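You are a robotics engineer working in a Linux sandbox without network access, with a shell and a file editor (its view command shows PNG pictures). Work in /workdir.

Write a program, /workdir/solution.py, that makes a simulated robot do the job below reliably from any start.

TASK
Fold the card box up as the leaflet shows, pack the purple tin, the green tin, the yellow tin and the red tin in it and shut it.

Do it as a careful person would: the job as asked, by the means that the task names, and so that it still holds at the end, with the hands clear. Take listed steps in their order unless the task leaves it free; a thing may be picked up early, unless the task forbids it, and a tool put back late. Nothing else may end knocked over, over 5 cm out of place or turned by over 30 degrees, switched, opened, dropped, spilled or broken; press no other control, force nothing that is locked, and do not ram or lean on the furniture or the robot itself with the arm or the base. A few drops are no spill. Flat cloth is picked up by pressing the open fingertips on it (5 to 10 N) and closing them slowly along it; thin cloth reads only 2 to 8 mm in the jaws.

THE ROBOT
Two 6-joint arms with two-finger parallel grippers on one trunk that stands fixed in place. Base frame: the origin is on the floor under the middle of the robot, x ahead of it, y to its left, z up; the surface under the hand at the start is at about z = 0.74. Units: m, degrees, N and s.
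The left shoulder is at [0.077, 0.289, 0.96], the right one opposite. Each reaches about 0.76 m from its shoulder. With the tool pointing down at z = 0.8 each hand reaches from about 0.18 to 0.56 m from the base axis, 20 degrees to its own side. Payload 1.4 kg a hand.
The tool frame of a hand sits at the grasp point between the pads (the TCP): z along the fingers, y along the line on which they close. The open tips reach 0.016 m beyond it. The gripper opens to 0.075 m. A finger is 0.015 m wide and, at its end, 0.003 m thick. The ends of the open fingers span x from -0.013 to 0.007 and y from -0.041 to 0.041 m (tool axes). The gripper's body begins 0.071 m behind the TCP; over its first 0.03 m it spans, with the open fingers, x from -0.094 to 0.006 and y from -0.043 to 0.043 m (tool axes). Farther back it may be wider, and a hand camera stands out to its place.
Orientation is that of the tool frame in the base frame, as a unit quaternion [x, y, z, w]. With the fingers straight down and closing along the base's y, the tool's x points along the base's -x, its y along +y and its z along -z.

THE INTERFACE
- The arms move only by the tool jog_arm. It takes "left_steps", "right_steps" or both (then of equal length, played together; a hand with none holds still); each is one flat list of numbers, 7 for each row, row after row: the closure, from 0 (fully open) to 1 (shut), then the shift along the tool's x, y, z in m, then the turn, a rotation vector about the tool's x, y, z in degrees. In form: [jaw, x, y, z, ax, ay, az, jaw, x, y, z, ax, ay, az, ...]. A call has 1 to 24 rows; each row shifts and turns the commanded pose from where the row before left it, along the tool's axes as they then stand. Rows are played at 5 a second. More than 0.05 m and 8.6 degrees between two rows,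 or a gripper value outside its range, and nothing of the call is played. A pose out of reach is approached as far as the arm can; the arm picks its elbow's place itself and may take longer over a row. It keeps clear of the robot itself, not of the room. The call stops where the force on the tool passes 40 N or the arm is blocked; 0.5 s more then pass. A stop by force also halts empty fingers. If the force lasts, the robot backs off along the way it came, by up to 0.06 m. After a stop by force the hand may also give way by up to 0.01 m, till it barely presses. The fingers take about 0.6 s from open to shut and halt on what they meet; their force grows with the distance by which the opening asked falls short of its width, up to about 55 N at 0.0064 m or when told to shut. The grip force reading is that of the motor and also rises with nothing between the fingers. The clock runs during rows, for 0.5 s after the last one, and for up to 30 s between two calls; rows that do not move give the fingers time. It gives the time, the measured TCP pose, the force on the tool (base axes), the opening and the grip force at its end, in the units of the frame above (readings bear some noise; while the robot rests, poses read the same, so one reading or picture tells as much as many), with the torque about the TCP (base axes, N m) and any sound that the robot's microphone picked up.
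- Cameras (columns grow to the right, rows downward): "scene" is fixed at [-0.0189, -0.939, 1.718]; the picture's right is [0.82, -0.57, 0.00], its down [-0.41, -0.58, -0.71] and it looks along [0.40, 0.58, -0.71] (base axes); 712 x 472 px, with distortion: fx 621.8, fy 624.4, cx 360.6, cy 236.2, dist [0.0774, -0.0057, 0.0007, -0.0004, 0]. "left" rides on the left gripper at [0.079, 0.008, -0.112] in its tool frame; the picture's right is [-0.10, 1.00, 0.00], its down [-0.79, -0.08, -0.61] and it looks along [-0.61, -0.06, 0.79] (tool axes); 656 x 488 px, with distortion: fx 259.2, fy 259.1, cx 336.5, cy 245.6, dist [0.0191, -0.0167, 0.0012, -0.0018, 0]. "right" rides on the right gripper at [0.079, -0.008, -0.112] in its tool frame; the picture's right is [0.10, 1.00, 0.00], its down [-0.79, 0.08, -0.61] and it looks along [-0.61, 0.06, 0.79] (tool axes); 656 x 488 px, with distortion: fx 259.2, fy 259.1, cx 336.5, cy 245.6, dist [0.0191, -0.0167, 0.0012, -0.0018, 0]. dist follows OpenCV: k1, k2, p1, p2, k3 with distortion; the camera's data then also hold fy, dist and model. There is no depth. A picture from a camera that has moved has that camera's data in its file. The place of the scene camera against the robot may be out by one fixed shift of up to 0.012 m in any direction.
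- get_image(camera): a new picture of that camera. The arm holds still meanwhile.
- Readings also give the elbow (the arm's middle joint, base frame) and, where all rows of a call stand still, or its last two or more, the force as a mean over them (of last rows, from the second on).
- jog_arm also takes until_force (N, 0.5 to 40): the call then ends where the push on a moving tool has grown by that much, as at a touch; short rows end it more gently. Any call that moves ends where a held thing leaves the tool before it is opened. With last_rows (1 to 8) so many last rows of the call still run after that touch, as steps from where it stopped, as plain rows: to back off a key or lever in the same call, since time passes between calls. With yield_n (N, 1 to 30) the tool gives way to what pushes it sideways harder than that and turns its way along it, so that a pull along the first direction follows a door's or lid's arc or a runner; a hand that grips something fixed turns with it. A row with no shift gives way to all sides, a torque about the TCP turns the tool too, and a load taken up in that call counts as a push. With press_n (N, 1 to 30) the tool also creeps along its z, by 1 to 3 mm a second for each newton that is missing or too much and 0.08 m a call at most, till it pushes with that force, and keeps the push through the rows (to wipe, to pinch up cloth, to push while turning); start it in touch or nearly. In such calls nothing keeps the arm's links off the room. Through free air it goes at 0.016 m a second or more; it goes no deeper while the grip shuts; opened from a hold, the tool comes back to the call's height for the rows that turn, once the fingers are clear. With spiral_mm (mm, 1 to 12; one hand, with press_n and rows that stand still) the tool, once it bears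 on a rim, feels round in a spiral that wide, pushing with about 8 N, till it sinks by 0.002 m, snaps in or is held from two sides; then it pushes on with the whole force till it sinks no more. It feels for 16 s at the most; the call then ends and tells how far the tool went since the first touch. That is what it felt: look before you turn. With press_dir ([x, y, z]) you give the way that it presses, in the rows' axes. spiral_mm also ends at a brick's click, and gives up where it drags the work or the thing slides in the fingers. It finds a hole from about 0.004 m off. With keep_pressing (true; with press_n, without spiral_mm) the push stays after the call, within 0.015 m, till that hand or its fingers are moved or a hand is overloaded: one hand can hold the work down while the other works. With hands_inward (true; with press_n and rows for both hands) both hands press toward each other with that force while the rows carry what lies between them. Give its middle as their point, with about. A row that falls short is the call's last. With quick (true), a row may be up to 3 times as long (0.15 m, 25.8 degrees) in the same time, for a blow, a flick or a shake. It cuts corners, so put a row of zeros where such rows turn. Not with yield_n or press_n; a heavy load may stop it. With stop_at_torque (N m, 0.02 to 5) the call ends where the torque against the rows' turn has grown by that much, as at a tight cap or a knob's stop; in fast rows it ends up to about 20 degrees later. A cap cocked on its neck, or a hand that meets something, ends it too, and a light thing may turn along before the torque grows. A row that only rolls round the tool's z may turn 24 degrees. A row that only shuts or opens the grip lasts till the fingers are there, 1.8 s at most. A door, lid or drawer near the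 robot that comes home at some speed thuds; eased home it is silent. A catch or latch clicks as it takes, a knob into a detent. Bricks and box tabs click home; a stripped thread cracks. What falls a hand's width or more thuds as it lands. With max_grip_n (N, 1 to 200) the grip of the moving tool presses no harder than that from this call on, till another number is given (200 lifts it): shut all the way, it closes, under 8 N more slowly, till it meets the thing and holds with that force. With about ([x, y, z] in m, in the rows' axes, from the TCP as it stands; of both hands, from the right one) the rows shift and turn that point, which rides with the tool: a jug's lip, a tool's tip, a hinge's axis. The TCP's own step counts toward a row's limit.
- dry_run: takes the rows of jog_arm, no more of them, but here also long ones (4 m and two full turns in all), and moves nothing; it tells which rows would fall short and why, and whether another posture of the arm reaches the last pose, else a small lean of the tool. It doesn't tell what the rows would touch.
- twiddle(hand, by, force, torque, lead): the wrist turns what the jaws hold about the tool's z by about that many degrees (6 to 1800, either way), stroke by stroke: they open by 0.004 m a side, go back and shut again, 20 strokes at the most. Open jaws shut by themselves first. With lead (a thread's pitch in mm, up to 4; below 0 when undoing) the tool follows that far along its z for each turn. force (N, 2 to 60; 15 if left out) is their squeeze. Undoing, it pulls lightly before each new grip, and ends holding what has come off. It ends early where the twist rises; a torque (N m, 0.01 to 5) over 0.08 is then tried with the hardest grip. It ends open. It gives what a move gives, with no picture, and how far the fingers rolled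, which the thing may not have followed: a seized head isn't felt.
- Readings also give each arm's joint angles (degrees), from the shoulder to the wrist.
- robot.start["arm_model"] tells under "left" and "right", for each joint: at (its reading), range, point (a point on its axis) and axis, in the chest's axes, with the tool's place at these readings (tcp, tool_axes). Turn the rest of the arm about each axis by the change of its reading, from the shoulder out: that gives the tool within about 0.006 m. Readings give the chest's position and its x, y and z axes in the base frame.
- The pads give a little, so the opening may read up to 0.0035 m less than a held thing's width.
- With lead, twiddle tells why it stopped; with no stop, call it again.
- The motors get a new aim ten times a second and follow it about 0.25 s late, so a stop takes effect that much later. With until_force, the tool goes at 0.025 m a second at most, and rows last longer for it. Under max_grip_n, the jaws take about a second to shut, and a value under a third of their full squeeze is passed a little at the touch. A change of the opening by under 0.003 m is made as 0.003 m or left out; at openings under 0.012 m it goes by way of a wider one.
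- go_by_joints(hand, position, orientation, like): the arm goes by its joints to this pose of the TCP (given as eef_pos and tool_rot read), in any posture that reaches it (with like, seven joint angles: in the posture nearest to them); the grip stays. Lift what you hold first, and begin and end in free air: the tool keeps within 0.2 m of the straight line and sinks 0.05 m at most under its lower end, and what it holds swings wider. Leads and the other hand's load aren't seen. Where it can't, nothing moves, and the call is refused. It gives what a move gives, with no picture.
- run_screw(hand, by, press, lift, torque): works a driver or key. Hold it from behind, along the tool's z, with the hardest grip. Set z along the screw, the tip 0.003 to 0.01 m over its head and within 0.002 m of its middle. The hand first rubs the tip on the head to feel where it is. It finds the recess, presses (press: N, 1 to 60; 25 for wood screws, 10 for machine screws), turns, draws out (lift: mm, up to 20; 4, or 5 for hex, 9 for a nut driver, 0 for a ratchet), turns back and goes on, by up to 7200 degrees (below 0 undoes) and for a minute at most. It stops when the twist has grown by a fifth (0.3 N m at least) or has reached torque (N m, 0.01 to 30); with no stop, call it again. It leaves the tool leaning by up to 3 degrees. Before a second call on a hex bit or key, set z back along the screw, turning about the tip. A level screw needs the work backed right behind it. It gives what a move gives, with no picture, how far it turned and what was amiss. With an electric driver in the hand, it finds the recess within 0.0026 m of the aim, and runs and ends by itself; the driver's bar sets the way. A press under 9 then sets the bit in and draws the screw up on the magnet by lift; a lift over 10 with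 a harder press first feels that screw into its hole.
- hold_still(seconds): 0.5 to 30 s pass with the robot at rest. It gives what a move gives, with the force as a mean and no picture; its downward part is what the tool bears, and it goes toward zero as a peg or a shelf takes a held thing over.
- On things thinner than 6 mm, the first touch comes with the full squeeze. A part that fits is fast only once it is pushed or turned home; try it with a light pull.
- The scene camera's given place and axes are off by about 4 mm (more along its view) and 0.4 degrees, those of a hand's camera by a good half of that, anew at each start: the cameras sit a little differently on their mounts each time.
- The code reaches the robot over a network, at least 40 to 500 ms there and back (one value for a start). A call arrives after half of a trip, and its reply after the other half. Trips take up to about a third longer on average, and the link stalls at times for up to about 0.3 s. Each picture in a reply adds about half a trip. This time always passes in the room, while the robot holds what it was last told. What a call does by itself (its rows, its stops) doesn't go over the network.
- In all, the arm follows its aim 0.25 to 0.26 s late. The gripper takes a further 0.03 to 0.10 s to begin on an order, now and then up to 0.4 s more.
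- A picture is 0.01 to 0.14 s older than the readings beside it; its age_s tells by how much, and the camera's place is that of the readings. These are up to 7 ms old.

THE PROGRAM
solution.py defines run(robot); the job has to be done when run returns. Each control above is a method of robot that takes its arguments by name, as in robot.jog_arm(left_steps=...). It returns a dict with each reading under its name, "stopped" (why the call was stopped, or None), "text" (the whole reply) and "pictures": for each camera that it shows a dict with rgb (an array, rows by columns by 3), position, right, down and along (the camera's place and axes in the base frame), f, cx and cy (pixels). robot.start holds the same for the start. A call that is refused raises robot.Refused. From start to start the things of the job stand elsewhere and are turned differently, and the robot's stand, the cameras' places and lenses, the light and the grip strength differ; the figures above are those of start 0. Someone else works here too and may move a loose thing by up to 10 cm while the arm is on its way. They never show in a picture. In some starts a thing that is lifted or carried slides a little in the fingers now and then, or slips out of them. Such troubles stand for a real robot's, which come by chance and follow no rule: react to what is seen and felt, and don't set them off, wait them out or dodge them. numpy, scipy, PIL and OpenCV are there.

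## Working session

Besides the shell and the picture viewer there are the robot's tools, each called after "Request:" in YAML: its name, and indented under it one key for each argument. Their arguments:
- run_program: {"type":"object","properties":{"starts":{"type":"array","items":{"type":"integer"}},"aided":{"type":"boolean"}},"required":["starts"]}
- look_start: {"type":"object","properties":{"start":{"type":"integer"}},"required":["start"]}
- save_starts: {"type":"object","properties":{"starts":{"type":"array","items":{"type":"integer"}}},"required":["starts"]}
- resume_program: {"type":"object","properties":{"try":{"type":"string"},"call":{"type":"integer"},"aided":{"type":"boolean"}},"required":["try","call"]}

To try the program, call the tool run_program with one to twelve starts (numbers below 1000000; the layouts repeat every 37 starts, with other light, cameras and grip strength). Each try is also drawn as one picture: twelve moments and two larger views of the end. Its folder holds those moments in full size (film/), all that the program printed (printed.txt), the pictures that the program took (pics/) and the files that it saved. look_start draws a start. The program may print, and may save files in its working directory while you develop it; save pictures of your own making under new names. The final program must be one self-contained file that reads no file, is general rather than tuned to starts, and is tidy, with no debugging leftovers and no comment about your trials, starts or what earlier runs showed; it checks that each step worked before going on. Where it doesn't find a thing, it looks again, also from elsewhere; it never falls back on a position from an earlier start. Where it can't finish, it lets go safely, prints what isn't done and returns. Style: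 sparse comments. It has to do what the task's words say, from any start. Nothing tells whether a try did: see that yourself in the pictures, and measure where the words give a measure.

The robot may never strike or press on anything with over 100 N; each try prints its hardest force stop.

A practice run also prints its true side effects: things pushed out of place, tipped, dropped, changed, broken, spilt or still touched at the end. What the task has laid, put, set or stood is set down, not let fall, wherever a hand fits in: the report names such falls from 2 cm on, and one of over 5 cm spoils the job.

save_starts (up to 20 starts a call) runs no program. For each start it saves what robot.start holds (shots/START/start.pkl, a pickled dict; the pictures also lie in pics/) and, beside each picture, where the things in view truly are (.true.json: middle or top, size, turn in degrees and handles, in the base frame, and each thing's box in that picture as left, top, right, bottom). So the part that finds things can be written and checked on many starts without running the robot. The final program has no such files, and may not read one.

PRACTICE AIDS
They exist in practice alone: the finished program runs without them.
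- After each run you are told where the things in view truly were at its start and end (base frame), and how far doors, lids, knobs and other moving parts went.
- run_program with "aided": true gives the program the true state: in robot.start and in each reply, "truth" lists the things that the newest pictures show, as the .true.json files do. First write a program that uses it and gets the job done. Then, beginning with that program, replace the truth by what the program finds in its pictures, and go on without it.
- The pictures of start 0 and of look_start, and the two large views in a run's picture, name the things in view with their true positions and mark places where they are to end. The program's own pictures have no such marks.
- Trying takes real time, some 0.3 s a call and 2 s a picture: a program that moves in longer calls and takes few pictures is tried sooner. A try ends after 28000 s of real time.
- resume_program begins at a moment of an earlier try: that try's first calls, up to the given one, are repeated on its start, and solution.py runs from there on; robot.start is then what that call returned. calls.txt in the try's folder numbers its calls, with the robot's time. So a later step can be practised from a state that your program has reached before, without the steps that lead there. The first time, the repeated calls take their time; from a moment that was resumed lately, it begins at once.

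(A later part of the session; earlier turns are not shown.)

```bash
cd /workdir; ls; wc -l src/*
```

```text
__pycache__
pics
runs
shots
solution.py
src
start0
tmp
tools
    205 src/a_kin.py
     98 src/b_box.py
    256 src/c_see.py
    329 src/d_rig.py
    248 src/e_eyes.py
    513 src/f_acts.py
    212 src/g_job.py
      0 src/old
    126 src/x_dev.py
     16 src/y_run.py
   2003 total
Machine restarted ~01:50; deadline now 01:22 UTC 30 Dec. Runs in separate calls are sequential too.
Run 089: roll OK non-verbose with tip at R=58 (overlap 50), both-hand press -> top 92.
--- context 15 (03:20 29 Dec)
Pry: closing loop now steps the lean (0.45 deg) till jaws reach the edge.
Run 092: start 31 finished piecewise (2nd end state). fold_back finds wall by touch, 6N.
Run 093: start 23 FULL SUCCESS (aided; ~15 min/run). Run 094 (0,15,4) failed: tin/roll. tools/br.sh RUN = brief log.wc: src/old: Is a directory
```

```bash
cd /workdir; cat src/f_acts.py
```

```text
def toe(R):
    """The lowest point of the shut fingertips, in the tool's frame."""
    return np.stack(np.broadcast_arrays(-0.5 + 7.5 * np.clip(-R[..., 2, 0] / 0.09, -1, 1), 0, 16), -1)


def table_of(rows, stage):
    """The columns of a table, read between its rows."""
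    return [np.interp(stage, np.arange(len(rows)), column) for column in np.transpose(rows)]


Task = namedtuple('Task', 'hand poses cost conditions')
HOLD_GAPE = 50.0
FLAT_PANELS = ('base', 'front', 'top', 'back', 'lid')
ROLL = ('front', 'top', 'inner', 'near front ear', 'far front ear')
SIDES = ('near side', 'far side')
LATCHED = dict(zip(ROLL + SIDES, (90, 93, 87, 90, 90, 90, 90)))
# For each kind of flap: where along its crease it is swept and at which leans of the tool; where the blank is pinned meanwhile.
UPRIGHT = [-15, -8, -3, 3, 10]
SWEEPS = {'side': ([-50, -30, -10], UPRIGHT, [-30, -10, 10], [-10, 15, 40, 60]), 'inner': ([-15, 15], [-28, -35, -20], [-30, 0, 30], [100, 110]),
          'wing': ([-25, -5, 15, 30], UPRIGHT, [-25, 0, 25], [-200, -180, -160]), 'tuck': ([-30, 0, 30], UPRIGHT, [-25, 0, 25], [-200, -180, -160])}
# The front wall's three angles; then the tool's tilt, its opening, the fingertip's overlap and its push inward and up.
ROLLING = np.array([(0, 0, 0, 38, 0, 34, 0, 0), (0, 0, 0, 38, 0, 40, 2, 1), (4, 4, 52, 38, 0, 50, 5, 2.6), (26, 4, 52, 38, 0, 50, 5.2, 2),
                    (54, 4, 52, 38, 0, 49, 4.8, 0.3), (65, 6, 58, 38, 26, 31, 3.5, -1.7), (67, 9, 70, 38, 41, 18, 2.8, -2.7),
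                    (72, 10, 80, 36, 41, 15, 2.4, -4), (84, 12, 99, 27, 38, 15, 2, -5.3), (89, 26, 118, 15, 28, 15, 1.5, -5.5),
                    (90, 45, 120, 3, 16, 16, 1.5, -3), (90, 58, 118, 0, 15, 10, 0, 0)], float)
# The back wall's and the lid's angles; the fingertip's place along the lid, its distance from it and its push; the tool's tilt.
SHUTTING = np.array([(0, 0, 205, 42, 0, 38), (0, 0, 160, 34, 0, 38), (50, 3, 135, 12, 0.5, 38), (68, 6, 115, 2, 1, 38), (84, 10, 95, 1, 1.5, 38),
                     (90, 28, 80, 1, 2.5, 38), (90, 47, 72, 0, 3, 34), (90, 69, 70, 0, 3.5, 25), (90, 81, 70, 0, 11, 20), (90, 93, 70, 0, 11, 10)], float)


class Hands(Lookout):
    """The single folds and moves. Each is planned for the box as it now lies, yields, and is carried out when resumed."""

    def ground(self, name):
        """As the crease's frame, but on the underside of the card."""
        return self.box.but(dict(top=0, back=0, lid=0)).crease(name) @ shift(z=-CARD / 2)

    def holds(self, hand, xs, ys, push, box=None):
        """Ways to press on the blank with both fingertips."""
        x, y, roll, tilt = grid(xs, ys, np.arange(-180, 180, 30), [-55, -45, -35, -25, -12, 0, 12, 25, 35, 45, 55])
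        R = self.box.pose @ shift(x, y, CARD) @ rz(roll) @ ry(tilt) @ DOWN
        conditions = dict(width=HOLD_GAPE, force=np.array([0, 0, -push]), point=toe(R), touch=FLAT_PANELS, box=box)
        return Task(hand, placed(R, toe(R)), abs(tilt) / 150 + 20 * ~self.on_table(R[..., :3, 3], 25), conditions)

    def extent(self, task, rows):
        """The arm's bulk along these rows of the task and above their start."""
        return np.concatenate([self.bulk(task.hand, task.poses[rows], **rows_of(task.conditions, rows, len(task.poses))),
                               self.bulk(task.hand, shift(z=28) @ task.poses[rows, :1], HOLD_GAPE)], 2)

    def pair(self, work, hold, what, lever=None):
        """The best way for one hand to work while the other holds."""
        work, hold = (task._replace(cost=self.shaken(task.cost)) for task in (work, hold))
        scores = [self.rate(task.hand, task.poses, **task.conditions) for task in (work, hold)]
        a, b = shortlist(scores[0], work.cost, 240 // work.poses.shape[1]), shortlist(scores[1], hold.cost, 400)
        if len(a) == 0 or len(b) == 0:
            raise Unreachable(f'found no way for the {(hold if len(a) else work).hand} hand to {what}')
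        gap = apart(self.extent(work, a), self.extent(hold, b))
        score = np.minimum(gap, np.minimum.outer(scores[0][a], scores[1][b]))
        cost = work.cost[a] + hold.cost[b].T + (lever(a, b) if lever else 0)
        i, j = np.unravel_index(np.argmax(merit(score, cost)), score.shape)
        self.planned(what, score[i, j], cost[i, j], 'work %.2f hold %.2f gap %.2f' % (scores[0][a[i]], scores[1][b[j]], gap[i, j]))  #d
        if score[i, j] < 0.05:
            raise Unreachable(f'found no room for both hands to {what}')
        self.merits.append(merit(score, cost)[i, j])
        return a[i], hold.poses[b[j], 0]

    def approach(self, hand, pose, width):
        self.go(hand, pose, width)
        self.busy[hand] = 'works'
        return self.look(hand)

    def press(self, hand, pose, push, point=TIP):
        arm = self.arms[hand]
        self.land(hand, pose, point)
        pose = shift(*(apply(arm.pose, point) - apply(pose, point))) @ pose
        self.play(hand, [Step(pose, None, np.array([0, 0, -min(0.7 * push, 18)]), point)] * 3)
        self.keep(hand, push)

    def keep(self, hand, push):
        """Brings the push of a hand that presses down to this force."""
        arm = self.arms[hand]
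        for _ in range(4):
            lack = np.clip(push + arm.force[2], -9, min(9, push + 8 + arm.step.force[2]))
            if abs(lack) > 2:
                self.play(hand, [arm.step._replace(force=arm.step.force - [0, 0, lack])] * 3)

    def hold(self, hand, pose, push, side=np.zeros(3), height=25):
        arm = self.arms[hand]
        self.go(hand, shift(z=height) @ pose, HOLD_GAPE)
        self.busy[hand] = 'holds'
        self.press(hand, pose, push, toe(pose))
        if side.any():
            self.play(hand, [arm.step._replace(force=arm.step.force + side)])
        print('  hold', hand, apply(inv(self.box.pose) @ arm.pose, toe(pose)).round(), 'tilt %.0f' % np.degrees(np.arccos(-pose[2, 2])), arm.force.round())  #d

    def let_go(self, hand, rise=30):
        arm = self.arms[hand]
        self.busy.pop(hand, None)
        self.play(hand, [Step(arm.goal)] + [Step(T) for T in between(arm.goal, shift(z=rise) @ arm.goal)])

    def pry(self, name):
        """Starts a flat flap off the table: one fingertip presses behind the crease, the other pad turns the edge up."""
        G, length, touch = self.ground(name), LENGTHS[name], family(name) + (PANELS[name].parent, 'front')
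        spots, leans = ([-15, 0, 15], [27, 32, 37]) if name == 'inner' else ([-25, 0, 25], [17, 22, 27, 32][:3 + (name in SIDES)])
        v, facing, cant, most = grid(spots, [-1, 1], [-25, -12, 0, 12, 25], leans)
        lean = np.linspace(0, 1, 3) * (most + 3) - 3
        R = G @ shift(length - 69, v, CARD) @ ry(-lean) @ rx(cant) @ rz(90 * facing) @ DOWN
        heel = toe(R[:, :1]) + facing[..., None] * [0, 40, 0]
        cost = abs(cant) / 60 + (max(leans) - most) / 30 + abs(v) / 500 + 20 * ~self.on_table((G @ shift(length, v))[..., :3, 3], 16)
        hand, i = self.choose(HANDS, placed(R, heel), GAPE, cost, 'start the ' + name, touch=touch, force=along(G, -np.array([0, 5, 5]), 0, -28), point=heel)
        arm, v, facing, cant, most, corner = self.arms[hand], v[i, 0], facing[i, 0], cant[i, 0], most[i, 0], heel[i, 0] * [1, 0, 1]
        yield
        self.park(OTHER[hand])
        print('  v', v, 'facing', facing, 'cant', cant, 'most', most)  #d

        def inner(width):
            return corner + [0, facing * (width / 2 + 2.5), 0]

        def at(u, z, lean, point):
            return placed(G @ shift(u, v, z) @ ry(-lean) @ rx(cant) @ rz(90 * facing) @ DOWN, point)

        def bear(leans, width, gape, **options):
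            self.play(hand, [Step(at(u, CARD, lean, inner(width)), gape, along(G, *force), inner(width)) for lean in leans], **options)

        outer = corner - [0, facing * GAPE / 2, 0]
        G = self.approach(hand, at(length + 8, 30, -3.5, outer), GAPE) @ G
        G = shift(z=self.land(hand, at(length + 8, 0, -3.5, outer), outer)) @ G
        u, v = apply(inv(G) @ arm.pose, inner(GAPE))[:2]
        force = np.array([0, 0, -20.0])
        for _ in range(2):
            bear([-2.8] * 3, GAPE, GAPE)
            force[2] -= np.clip(31 + arm.force[2], -10, 10)
        # The outer tip drags on the table till the hand leans enough. Each new limit makes the jaws take up their slack.
        widths = []  #d
        for n, lean in enumerate(np.r_[-2.8, -2.7:2.5:0.45]):
            before = arm.width
            bear([lean] * 5, min(length - u, GAPE), 0, max_grip_n=11 + n % 2)
            widths.append(arm.width)  #d
            if before - 0.8 < arm.width < length - u - 1.5:
                break
        widths.append(0)  #d
        for n, lean in enumerate(np.arange(lean + 4.5, most + 2.4, 5)):
            before, force[0] = arm.width, -np.clip(lean + 2, 0, 5)
            force[2] -= 0.5 * np.clip(31 + arm.force[2], -6, 4) if lean < 14 else -2
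            bear([lean - 3.3, lean - 1.6, lean, lean], arm.width, 0, max_grip_n=(11.5 if lean < 14 else 9.3) + n % 2 * 0.3)
            widths.append(arm.width)  #d
            if arm.width < before - 9:
                self.setbacks += lean < 20
                break
        print('  u %.1f' % u, np.round(widths), self.state('scene'))  #d
        u, t = apply(inv(G) @ arm.pose, inner(arm.width))[0], np.linspace(0, 1, 9)[1:]
        easing = zip(lean * (1 - t) + 8 * t, np.interp(t, (0, 0.5), (arm.width, GAPE)), 0.7 * force * np.c_[(1 - t) ** 2, 0 * t, 1 - t * t])
        steps = [Step(at(u, CARD, lean, inner(width)), width, along(G, *push), inner(width)) for lean, width, push in easing]
        self.play(hand, steps + [Step(at(u, 30, 8, inner(GAPE)))] * 2, max_grip_n=200)

    def sweep(self, name, most):
        """One hand sweeps a started flap over while the other pins the panel that it hangs on."""
        hand, length, parent, G = 'left' if name == 'inner' else 'right', LENGTHS[name], PANELS[name].parent, self.ground(name)
        rest, high, s = self.box.angles[name], 0.6 * length, np.sign(PANELS[name].hinge[0])

        def face(angle, r=length):
            return np.array([r * cos(angle) + 1.5 * sin(angle), 1.5 + r * sin(angle) - 1.5 * cos(angle)])

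        # The fingertip's distance from the crease and its height; its push inward and down.
        low = np.clip(face(rest)[1] - 16, 2, high)
        under = face(rest)[1] - low
        way = [(face(rest)[0] + 12, low, 0, 0)] + [(face(rest)[0] + 1, low, push, 0) for push in (1, 3, 4.5)]
        way += [(*(face(a) + [2, -under]), 5, 0) for a in np.arange(rest + 6, 75, 6) if face(a)[1] - under < high]
        way += [(u, high, 5, 0) for u in np.arange(way[-1][0] - 7, -0.05 * length, -7)]
        way += [(*face(a, min(0.74 * length, high / sin(a))), 5.5 * sin(a), -6 * cos(a)) for a in np.linspace(106, most, 2 + int((most - 106) / 10))]
        way = np.array(way)

        def eased(rest):
            """A crease that has been bent before resists only by degrees."""
            return np.clip((atan(way[:, 1], way[:, 0]) - rest) / 50, 0.15, 1)[:, None]

        way[:, 2:] *= eased(rest) if rest > 45 else 1
        back = [(u, z, 0.4 * push, 0) for u, z, push, _ in way[:3:-1] if u < 8] + [(15, high + 3, 0, 0), (25, 45, 0, 0), (25, 70, 0, 0)]
        spots, leans, xs, ys = SWEEPS[name.split()[-1]]
        v, facing, lean, cant, wide = grid((s or 1) * np.array(spots), [-1, 1], leans, [-35, -20, -10, 0, 10, 20, 35], [0, 1])
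        R = ry(-lean) @ rx(cant) @ rz(90 * facing) @ DOWN

        def steps(rows, i=slice(None)):
            u, z, push, down = np.transpose(rows)
            gape = wide[i] * np.interp(u, (-30, 0, 35), (30, 48, GAPE))
            nose = toe(G @ R[i]) + (facing[i] * np.where(wide[i], -gape / 2, 3))[..., None] * [0, 1, 0]
            return placed(G @ shift(u, v[i], z) @ R[i], nose), gape, along(G, -push, 0, -down), nose

        poses, gape, force, nose = steps(way[[0, 3, np.argmin(abs(way[:, 0] - 8)), -1]])
        conditions = dict(width=gape, force=force, point=nose, touch=family(name) + (parent,), box=self.box.but({name: np.array([rest, rest, 80, most])}))
        cost = (cant / 40) ** 2 + abs(lean - leans[0]) / 60 - 0.15 * wide + 9 * wide * (np.minimum(low - GAPE * sin(lean), way[-1, 1] - 30 * sin(lean)) < 6)
        hold = self.holds(OTHER[hand], (s or 1) * np.array(xs), ys, 25, self.box.but({name: most}) if name == 'inner' else None)
        spot = apply(inv(G) @ hold.poses[:, 0], TIP)
        i, pose = self.pair(Task(hand, poses, cost, conditions), hold, 'fold the ' + name, lambda a, b: abs(v[a] - spot[b, 1]) / 200 - spot[b, 0] / 400)
        yield
        print('  v', v[i], 'facing', facing[i], 'lean', lean[i], 'cant', cant[i], 'wide', wide[i])  #d
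        G = self.approach(hand, shift(z=35) @ poses[i, 0], gape[i, 0]) @ G
        self.hold(OTHER[hand], pose, 25, along(G, 2, 0, 0))
        there, home = ([Step(*step) for step in zip(*steps(rows, i))] for rows in (way, back))
        self.play(hand, [Step(shift(z=z) @ there[0].pose) for z in (16, 6)] + there[:5])
        bias = self.follow(hand, there[5:] + there[-1:] * 2)
        print('  over', self.state('scene'))  #d
        # A crease that has been worked hard springs back less.
        again = [step._replace(force=share * step.force + share ** 3 * bias) for step, share in zip(there, eased(85))][-6:]
        again += [again[-1]._replace(force=again[-1].force + along(G, 0, 0, -5))] * 4
        arm = self.arms[hand]
        for stroke in [home[:6] + again] * 2 * (parent == 'base') + [home]:
            if apply(inv(G) @ arm.pose, there[-1].point)[0] < way[-1, 0] - 15:
                print('  slipped over')  #d
                self.move(hand, shift(z=60) @ arm.pose)
                break
            self.play(hand, stroke)
            if stroke is not home: print('  worked', self.state('scene'), arm.force.round(), bias.round(), apply(inv(G) @ arm.pose, there[-1].point).round(1))  #d
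        self.let_go(OTHER[hand])

    def fold_ear(self, name, most):
        """One finger sweeps the ear round while the other stays outside the side; the jaws then close on both."""
        side, front = PANELS[name].parent, 'front' in name
        hand, rest = 'left' if front else 'right', self.box.angles[name]
        box = self.box.but({side: max(self.box.angles[side], 85)})
        E = box.crease(name)
        inward = -np.sign(E[2, 1])
        H = E @ rx(90 * inward)
        angles = np.r_[rest - 24, rest - 12, np.linspace(rest, most, 17)]
        x = 42 * cos(angles) + 1.5 * sin(angles)
        y = 42 * sin(angles) - 1.5 * cos(angles) - np.interp(angles, (70, 100), (5, 0))
        gape = np.maximum(y + np.interp(angles, (118, 142), (25, 2.5)), 14)
        tilt, swing, cant = grid([30, 36, 42, 50], [-24, -12, 0, 12, 24], [-10, 0, 10])
        point = np.stack(np.broadcast_arrays(-8, -inward * gape / 2, 16), -1)
        poses = placed(H @ shift(x, inward * y, 0) @ rz(swing * np.interp(angles, (60, 130), (1, 0.3))) @ rx(cant) @ ori(180, tilt, 180), point)
        push = np.interp(angles, (rest - 12, rest + 10, max(100, rest + 11), 140), (0, 0.8, 0.8, 0))
< truncated lines 234-275 >
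...ing', facing[i], 'cant', first[i], last[i])  #d
        before = self.box.pose
        poses = self.approach(hand, poses[i, 0] @ shift(z=-35), 0) @ poses[i]
        self.hold('right', pose, 25)
        steps = [Step(*step) for step in zip(poses, gape, force, point[i])]
        self.move(hand, poses[0], pace=12)
        self.follow(hand, steps)
        self.play(hand, [steps[-1]._replace(width=0)] * 5, max_grip_n=14)
        print('  rolled w %.1f' % self.arms[hand].width, self.state('right'))  #d
        if not 4 < self.arms[hand].width < 20:
            raise Trouble('the front wall is not between the fingers')
        loose, self.heard = self.box.angles, ''
        self.box.angles = loose | LATCHED | dict(top=60, inner=120)
        try:
            self.let_go('right')
            self.latch(self.box.pose @ inv(before) @ press)
        finally:
            self.box.angles = loose | (LATCHED if 'click' in self.heard else dict(front=45, top=30, inner=60))

    def ridge(self):
        """Ways to press on the front wall's top."""
        v, facing, swing, tilt, cant = grid([-55, -40, -25, 25, 40, 55], [-1, 1], [-40, -20, 0, 20, 40], [-25, -12, 0], np.arange(-45, 46, 15))
        R = self.ground('front') @ shift(-5, v, np.array([58, 85])) @ ry(tilt) @ rx(cant) @ rz(90 + 90 * facing + swing) @ DOWN
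        conditions = dict(width=0, force=np.array([(0, 0, -34), (0, 0, 0)]), touch=ROLL, box=self.box.but(dict(front=90, top=60, inner=120)))
        return Task('right', placed(R, TIP), abs(tilt) / 80 + abs(cant) / 250 + abs(swing) / 150 + abs(v) / 400, conditions)

    def latch(self, pose):
        """The right hand presses on the wall's top while the left one, which pinches it, draws the tabs down into their slots."""
        left, right = self.arms['left'], self.arms['right']
        self.press('right', self.approach('right', shift(z=25) @ pose, 0) @ pose, 34)
        print('  pressed', apply(inv(self.ground('front')) @ right.pose, TIP).round(1), right.force.round(), self.heard, self.state('right'))  #d
        pinch = left.goal
        for depth, pull in ((3, 8), (6, 13), (9, 14)):
            if self.heard.count('click') < 2:
                self.play('left', [Step(shift(z=-depth) @ pinch, 0, np.array([0, 0, -pull]))] * 3)
                print('  down', depth, 'w %.1f' % left.width, left.force.round(), right.force.round(), self.heard)  #d
                self.keep('right', 34)
        for grip in (4, 7, 10):
            if self.heard.count('click') < 2:
                self.play('left', [Step(shift(z=-5) @ pinch, 18)] * 4 * (grip == 4) + [Step(shift(z=-5) @ pinch, 0)] * 7, max_grip_n=grip)
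                print('  light', grip, 'w %.1f' % left.width, right.force.round(), self.heard, self.state('right'))  #d
        pinch = left.pose
        self.play('left', [Step(pinch)] * 2)
        if self.heard.count('click') > 1:
            print('  clicked', self.state('right'))  #d
            # The tabs catch before the top lies flat, which takes both hands.
            ridge = shift(*along(self.box.pose, 0, -2, TABLE + 55 - apply(pinch, TIP)[2])) @ pinch
            self.play('left', [Step(pinch, 25)] * 3, max_grip_n=200)
            self.move('left', shift(z=14) @ ridge)
            self.play('left', [Step(left.goal, 0)] * 3)
            with suppress(Trouble):
                self.press('left', ridge, 22)
            print('  both', apply(inv(self.ground('front')) @ left.pose, TIP).round(1), left.force.round(), right.force.round(), self.state('right'))  #d
        self.play('left', [Step(left.goal, 30)] * 3, max_grip_n=200)
        self.let_go('left', 60 if apply(left.pose, TIP)[2] < TABLE + 45 else 25)
        self.let_go('right')

    def tipped(self, angle):
        G = self.box.crease('back')
        return Box(G @ ry(angle) @ inv(G) @ self.box.pose, self.box.angles | {'back': angle})

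    def fold_back(self):
        """The right hand pins the lid while a left fingertip tips the tray up onto its back wall."""
        hand, arm, rest = 'left', self.arms['left'], self.box.angles['back']
        angles = np.r_[rest, rest, rest, np.linspace(rest, 90, 21)]
        off, push = np.r_[14, 6, 0, np.zeros(21)], np.r_[0, 0, 3, np.full(21, 6.0)]
        trays = self.tipped(angles).pose
        v, roll, first, last, cant = grid([-30, 0, 30], [-180, -135, -90, -45, 0], [25, 35, 45], [0, 20, 40], [-30, -15, 0, 15, 30])
        R = self.box.pose @ rx(-(first + (last - first) * angles / 90)) @ ry(cant) @ rz(roll) @ DOWN
        R[..., :3, 3] = (trays @ shift(v, WALL + 5 + off, 33))[..., :3, 3]
        poses, force = placed(R, TIP), along(trays, 0, -push, 0)
        key = [0, 3, 8, 13, 18, 23]
        work = Task(hand, poses[:, key], abs(cant) / 100 + abs(v) / 200 + abs(first - 45) / 100 + abs(last - 20) / 200 + abs(roll + 90) / 400,
                    dict(width=0, force=force[key], box=self.tipped(angles[key]), touch=ROLL))
        i, pose = self.pair(work, self.holds('right', [-20, 0, 20], [-235, -210, -185], 26, self.tipped(90)), 'fold the back wall')
        yield
        print('  v', v[i], 'roll', roll[i], 'tilt', first[i], last[i], 'cant', cant[i])  #d
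        poses = self.approach(hand, shift(z=35) @ poses[i, 0], 0) @ poses[i]
        self.hold('right', pose, 26, along(self.box.pose, 0, 2, 0), 25 + 140 * sin(rest))
        self.move(hand, poses[0])
        self.play(hand, [Step(poses[k], 0, 0.8 * force[k]) for k in (1, 2, 3, 3, 3)])
        felt, meant = (norm(apply(inv(self.box.crease('back')) @ T, TIP)[::2]) for T in (arm.pose, poses[3]))
        print('  wall %.1f' % (felt - meant), self.tips())  #d
        poses = shift(*along(trays, 0, felt - meant, 0).T) @ poses
        steps = [Step(T, 0, f) for T, f in zip(poses, force)]
        self.follow(hand, steps[4:])
        print('  over', self.state('scene'))  #d
        self.play(hand, [step._replace(force=step.force * k / 12) for k, step in list(enumerate(steps[11:]))[::-1]])
        self.move(hand, shift(*along(trays[11], 0, 25, 0)) @ poses[11])
        self.let_go('right', 130)
        over = shift(*along(trays, 0, -8, 26).T) @ poses
        self.move(hand, shift(z=40) @ arm.goal)
        self.move(hand, over[14])
        self.play(hand, [Step(T) for T in over[14:2:-1]])
        self.let_go(hand, 40)

    def press_flat(self):
        """Lays the lid down again for its flaps to be folded."""
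        lid = self.holds('right', [-20, 0, 20], [-235, -210, -185], 8, self.box.but({'back': 0}))
        i, pose = self.pair(lid, self.holds('left', [-30, 0, 30], [20, 50], 15), 'lay the lid flat')
        yield
        self.hold('left', pose, 15)
        self.hold('right', lid.poses[i, 0], 8, height=25 + 160 * np.tan(np.radians(self.box.angles['back'])))
        self.let_go('right', 60)
        self.let_go('left', 60)

    def carry(self, wall, B):
        """Slides the box to the pose B by a wall that stands."""
        boxes = Box(np.array([self.box.pose, B]), self.box.angles)
        G = boxes.crease(wall) @ shift(-3.3 * (wall == 'front'))
        v, facing, cant = grid([-45, -20, 0, 20, 45], [-1, 1], np.arange(-45, 46, 7.5))
        poses = placed(G @ shift(0, v, 28) @ rx(cant) @ rz(90 * facing) @ DOWN, TIP)
        hand, i = self.choose(HANDS, poses, 25, abs(cant) / 100 + abs(v) / 150, 'slide the box', box=boxes, touch=family(wall) + ROLL[3:], rise=45)
        poses = poses[i]
        yield
        self.park(OTHER[hand])
        poses[0] = self.approach(hand, shift(z=45) @ poses[0], 40) @ poses[0]
        self.move(hand, poses[0], pace=15)
        self.play(hand, [Step(poses[0], 0)] * 6, max_grip_n=20)
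        self.move(hand, poses[1], pace=10, rest=2)
        self.tins.update({colour: apply(B @ inv(self.box.pose), place) for colour, place in self.tins.items() if self.inside(place)})
        self.box.pose = B
        self.play(hand, [Step(poses[1], 35)] * 4, max_grip_n=200)
        self.let_go(hand, 45)

    def inside(self, place):
        return abs(apply(inv(self.box.pose), place)[:2]).max() < 62

    def spot(self, hand, colour, place):
        """Where the tin is in the hand's own reckoning, if it is near that place."""
        view = self.picture(hand)
        pose, score = locate([view], tin_shape(colour), shift(*place), (20, 20, 0), (4, 2))
        self.record('tin', hand, view, (colour, pose, score))  #d
        if score < 0.15:
            raise Trouble(f'the {colour} tin is not where it should be')
        return pose[:3, 3]

    def bring(self, colour, targets, costs):
        """Takes a tin to one of these places and sets it down."""
        place = self.tins.pop(colour)
        target, roll, tilt, spin = grid(range(len(targets)), np.arange(-180, 180, 15), np.r_[-45, -36:37:12], np.arange(-90, 91, 30))
        ends = shift(*np.moveaxis(np.where([[True], [False]], place, targets[target]), -1, 0)) @ rz(yaw_of(self.box.pose))
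        poses = ends @ placed(rz(roll + spin * np.array([1, 0])) @ shift(z=9) @ ry(tilt) @ DOWN, TIP)
        cost, gape = abs(tilt) / 80 + abs(spin) / 400 + costs[target], 66 if self.inside(place) else GAPE
        try:
            hand, i = self.choose(HANDS, poses, np.array([gape, 62]), cost, f'move the {colour} tin', rise=55)
        finally:
            self.tins[colour] = place
        arm, (start, end) = self.arms[hand], poses[i]
        yield
        self.park(OTHER[hand])
        print('  roll', roll[i], 'tilt', tilt[i], 'spin', spin[i])  #d
        self.go(hand, shift(z=55) @ start, gape)
        start = shift(*(self.spot(hand, colour, place) - place)) @ start
        del self.tins[colour]
        self.move(hand, start, pace=10, rest=3)
        self.play(hand, [Step(start, 0)] * 7, max_grip_n=25)
        if abs(arm.width - 2 * TIN_RADIUS) > 4:
            raise Trouble(f'missed the {colour} tin')
        self.laden.add(hand)
        try:
            self.move(hand, shift(z=70) @ start, pace=15)
            self.go(hand, shift(z=67) @ end)
            print('  held w %.1f' % arm.width, self.state(hand))  #d
            if arm.width < 2 * TIN_RADIUS - 6:
                raise Trouble(f'the {colour} tin slipped')
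            self.land(hand, end)
        except Trouble:
            if arm.width > 2 * TIN_RADIUS - 6:
                self.move(hand, shift(z=70) @ arm.goal, pace=15)
                self.go(hand, shift(z=70) @ start)
                self.land(hand, start)
            raise
        finally:
            self.laden.discard(hand)
        self.play(hand, [Step(arm.goal, 62)] * 4, max_grip_n=200)
        self.move(hand, shift(z=70) @ end, pace=15, rest=2)
        self.tins[colour] = self.spot(hand, colour, targets[target[i, 0]])

    def shut(self):
        """A right fingertip sweeps the lid over and holds it ajar while a left finger pushes the tuck flap in behind the front wall."""
        stage = np.arange(0, len(SHUTTING) - 0.9, 0.25)
        back, lid, r, off, push, tilt = table_of(np.maximum(SHUTTING, [self.box.angles['back'], self.box.angles['lid'], 0, 0, 0, 0]), stage)
        box = self.box.but(dict(back=back, lid=lid))
        F = box.panel('lid')
        v, roll, most, cant = grid([-20, 0, 20], [0, 90, 180], [26, 32, 38], [-24, -12, 0, 12, 24])
        R = self.box.pose @ rx(np.minimum(tilt, most)) @ ry(cant) @ rz(roll) @ DOWN
        R[..., :3, 3] = (F @ shift(v, -137.7 - r, -off - 2 * (stage < 6)))[..., :3, 3]
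        poses, force = placed(R, TIP), along(F, 0, 0, push)
        key = np.arange(0, len(stage), 4)
        work = Task('right', poses[:, key], abs(cant) / 100 + abs(v) / 200 + (38 - most) / 60,
                    dict(width=0, force=force[key], box=box.pick((slice(None), key)), touch=('lid', 'tuck')))
        # The left fingertip first backs the front wall and then pushes: its place, the tool's tilt, its force inward and up.
        y, z, tip, shove, lift = np.transpose([(89, 42, 45, 0.5, 0), (114, 59, 15, 0, 0), (109, 59, 15, 0.5, 0), (104, 59, 15, 1.5, 0.5),
                                               (99, 59, 15, 2.5, 1), (94, 59, 15, 3.2, 1.3), (89, 59, 15, 3.8, 1.5), (84, 59, 16, 4.3, 1.7),
                                               (79, 59, 17, 4.8, 2), (75, 59, 18, 5, 2)])
        u, facing, lean = grid([-20, 0, 20], [0, 180], [-24, -12, 0, 12, 24])
        R = self.box.pose @ shift(u, y, z) @ rx(-tip) @ ry(lean) @ rz(facing) @ DOWN
        tucks, shove, key = placed(R, toe(R)), along(self.box.pose, 0, -shove, lift), [0, 1, 5, 9]
        ajar = self.box.but(dict(back=90, lid=69, tuck=np.array([60, 60, 75, 100])))
        conditions = dict(width=0, force=shove[key], box=ajar, touch=ROLL + ('lid', 'tuck'))
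        i, pose = self.pair(work, Task('left', tucks[:, key], abs(u) / 100 + abs(lean) / 60, conditions), 'shut the lid')
        j = np.argmin(abs(tucks[:, 0] - pose).sum((1, 2)))
        yield
        print('  v', v[i], 'roll', roll[i], 'tilt', most[i], 'cant', cant[i], 'L', u[j], facing[j], lean[j])  #d
        poses = self.approach('right', shift(z=30) @ poses[i, 0], 0) @ poses[i]
        away = shift(*along(self.box.pose, 0, 25, 0))
        tucks = self.approach('left', shift(z=25) @ away @ pose, 0) @ tucks[j]
        self.move('left', away @ tucks[0])
        self.move('left', tucks[0], force=shove[0], pace=6)
        loose = self.box.angles
        try:
            self.follow('right', [Step(T, 0, f) for T, f in zip(poses[:29], force)])
            print('  swept', self.tips(), self.state('left'))  #d
            slid = apply(self.arms['left'].pose, TIP) - apply(tucks[0], TIP)
            slid = shift(*along(self.box.pose, 0, slid @ self.box.pose[:3, 1] - 1, 0))
            self.box = Box(slid @ self.box.pose, loose | dict(back=90, lid=69))
            steps, tucks = ([Step(slid @ T, 0, f) for T, f in zip(*way)] for way in ((poses, force), (tucks, shove)))
            self.follow('right', steps[28:29] * 4)
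            self.move('left', away @ tucks[0].pose)
            self.move('left', tucks[1].pose, rest=2)
            print('  ready', self.tips(), self.state('left'))  #d
            bias = np.zeros(3)
            for k in (2, 4, 6, 8):
                self.play('right', [steps[28]._replace(force=steps[28].force * (1 + k / 6))] * 2)
                bias = self.follow('left', tucks[k:k + 2], bias)
                print('  push', k, self.tips(), self.state('left'))  #d
            self.follow('left', tucks[-1:] * 6, bias)
            print('  pushed', self.tips(), self.state('left'))  #d
            self.follow('right', steps[29:33] + steps[32:33] * 2)
            print('  down', self.tips(), self.state('left'))  #d
            self.play('left', [step._replace(force=np.zeros(3)) for step in tucks[-3:0:-2]])
            print('  off', self.tips(), self.state('left'))  #d
            self.follow('right', steps[33:] + steps[-1:] * 2)
            print('  home', self.tips(), self.state('left'))  #d
            self.let_go('right', 100)
        except Trouble:
            self.box.angles = loose | dict(back=30, lid=35)
            raise
```

```bash
cd /workdir; sed -n 230,280p src/f_acts.py
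```

```text
        tilt, swing, cant = grid([30, 36, 42, 50], [-24, -12, 0, 12, 24], [-10, 0, 10])
        point = np.stack(np.broadcast_arrays(-8, -inward * gape / 2, 16), -1)
        poses = placed(H @ shift(x, inward * y, 0) @ rz(swing * np.interp(angles, (60, 130), (1, 0.3))) @ rx(cant) @ ori(180, tilt, 180), point)
        push = np.interp(angles, (rest - 12, rest + 10, max(100, rest + 11), 140), (0, 0.8, 0.8, 0))
        force = along(H, -push * sin(angles), inward * push * cos(angles), 0)
        key = np.arange(0, len(angles), 3)
        conditions = dict(width=gape[key], force=force[key], point=point[key], touch=(name, side), box=box.but({name: np.maximum(angles[key], rest)}))
        cost = abs(tilt - 44) / 30 + abs(swing) / 60 + abs(cant) / 30
        hold = self.holds(OTHER[hand], [-30, 0, 30], [-30, -65, -112] if front else [20, 50], 20)
        i, pose = self.pair(Task(hand, poses[:, key], cost, conditions), hold, 'fold the ' + name)
        yield
        print('  tilt', tilt[i], 'swing', swing[i], 'cant', cant[i])  #d
        fix = self.approach(hand, shift(z=45) @ poses[i, 0], gape[0])
        steps = [Step(*step) for step in zip(fix @ poses[i], gape, force, point)]
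        self.hold(OTHER[hand], pose, 20)
        self.play(hand, [Step(shift(z=20) @ steps[0].pose), steps[0]])
        self.follow(hand, steps + steps[-1:])
        print('  over', self.state(hand))  #d
        back = [step._replace(force=np.zeros(3)) for step, angle in zip(steps, angles) if angle > 70][::-1]
        self.play(hand, back + [Step(shift(z=z) @ back[-1].pose) for z in (0, 20, 45)])
        self.let_go(OTHER[hand])

    def roll_front(self):
        """One finger rolls the front wall up and over the ears, then the other backs it from outside."""
        hand, G = 'left', self.ground('front')
        stage = np.arange(0.75, len(ROLLING) - 0.9, 0.25)
        *angles, tilt, gape, overlap, push, lift = table_of(ROLLING, stage)
        angles = [np.maximum(a, self.box.angles[name]) for name, a in zip(ROLL, angles)]
        edge = apply(inv(G) @ self.box.but(dict(zip(ROLL, angles))).panel('inner'), [0, 194.5, 0])
        heading = np.maximum(sum(angles), 102 - tilt)
        u = edge[:, 0] - overlap * cos(heading) + np.interp(heading, (150, 200), (3, 0)) + 12 * (stage < 1)
        z = np.maximum(edge[:, 2] - overlap * sin(heading), 5)
        v, facing, first, last = grid([-35, -15, 15, 35], [-1, 1], [-25, -12, 0, 12, 25], [-45, -34, -22, 0, 22, 34, 45])
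        R = G @ shift(u, v, z) @ ry(tilt) @ rx(first + (last - first) * np.clip(1 + (stage - stage[-1]) / 1.5, 0, 1)) @ rz(90 * facing) @ DOWN
        point = (facing * gape / 2)[..., None] * [0, 1, 0] + TIP
        poses, force = placed(R, point), along(G, -push, 0, lift)
        key = np.arange(1, len(stage), 4)
        box = self.box.but({name: a[key] for name, a in zip(ROLL, angles)})
        roll = Task(hand, poses[:, key], abs(first) / 60 + abs(last) / 250 + abs(v) / 250,
                    dict(width=gape[key], force=force[key], point=point[:, key], box=box, touch=ROLL + ('base',)))
        cost = roll.cost + np.clip(1 - self.rate(hand, roll.poses, **roll.conditions), 0, None)[:, None] * 2
        i, press = self.pair(Task(hand, poses[:, -1:], cost, dict(width=15, touch=ROLL + ('base',))), self.ridge(), 'press the tabs home')
        same = (v == v[i]) & (facing == facing[i]) & (last == last[i])
        i, pose = self.pair(roll._replace(cost=roll.cost + 99 * ~same), self.holds('right', [-20, 0, 20], [-65, -50, -35], 25), 'fold the front wall')
        yield
        print('  v', v[i], 'facing', facing[i], 'cant', first[i], last[i])  #d
        before = self.box.pose
        poses = self.approach(hand, poses[i, 0] @ shift(z=-35), 0) @ poses[i]
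        self.hold('right', pose, 25)
        steps = [Step(*step) for step in zip(poses, gape, force, point[i])]
        self.move(hand, poses[0], pace=12)
```

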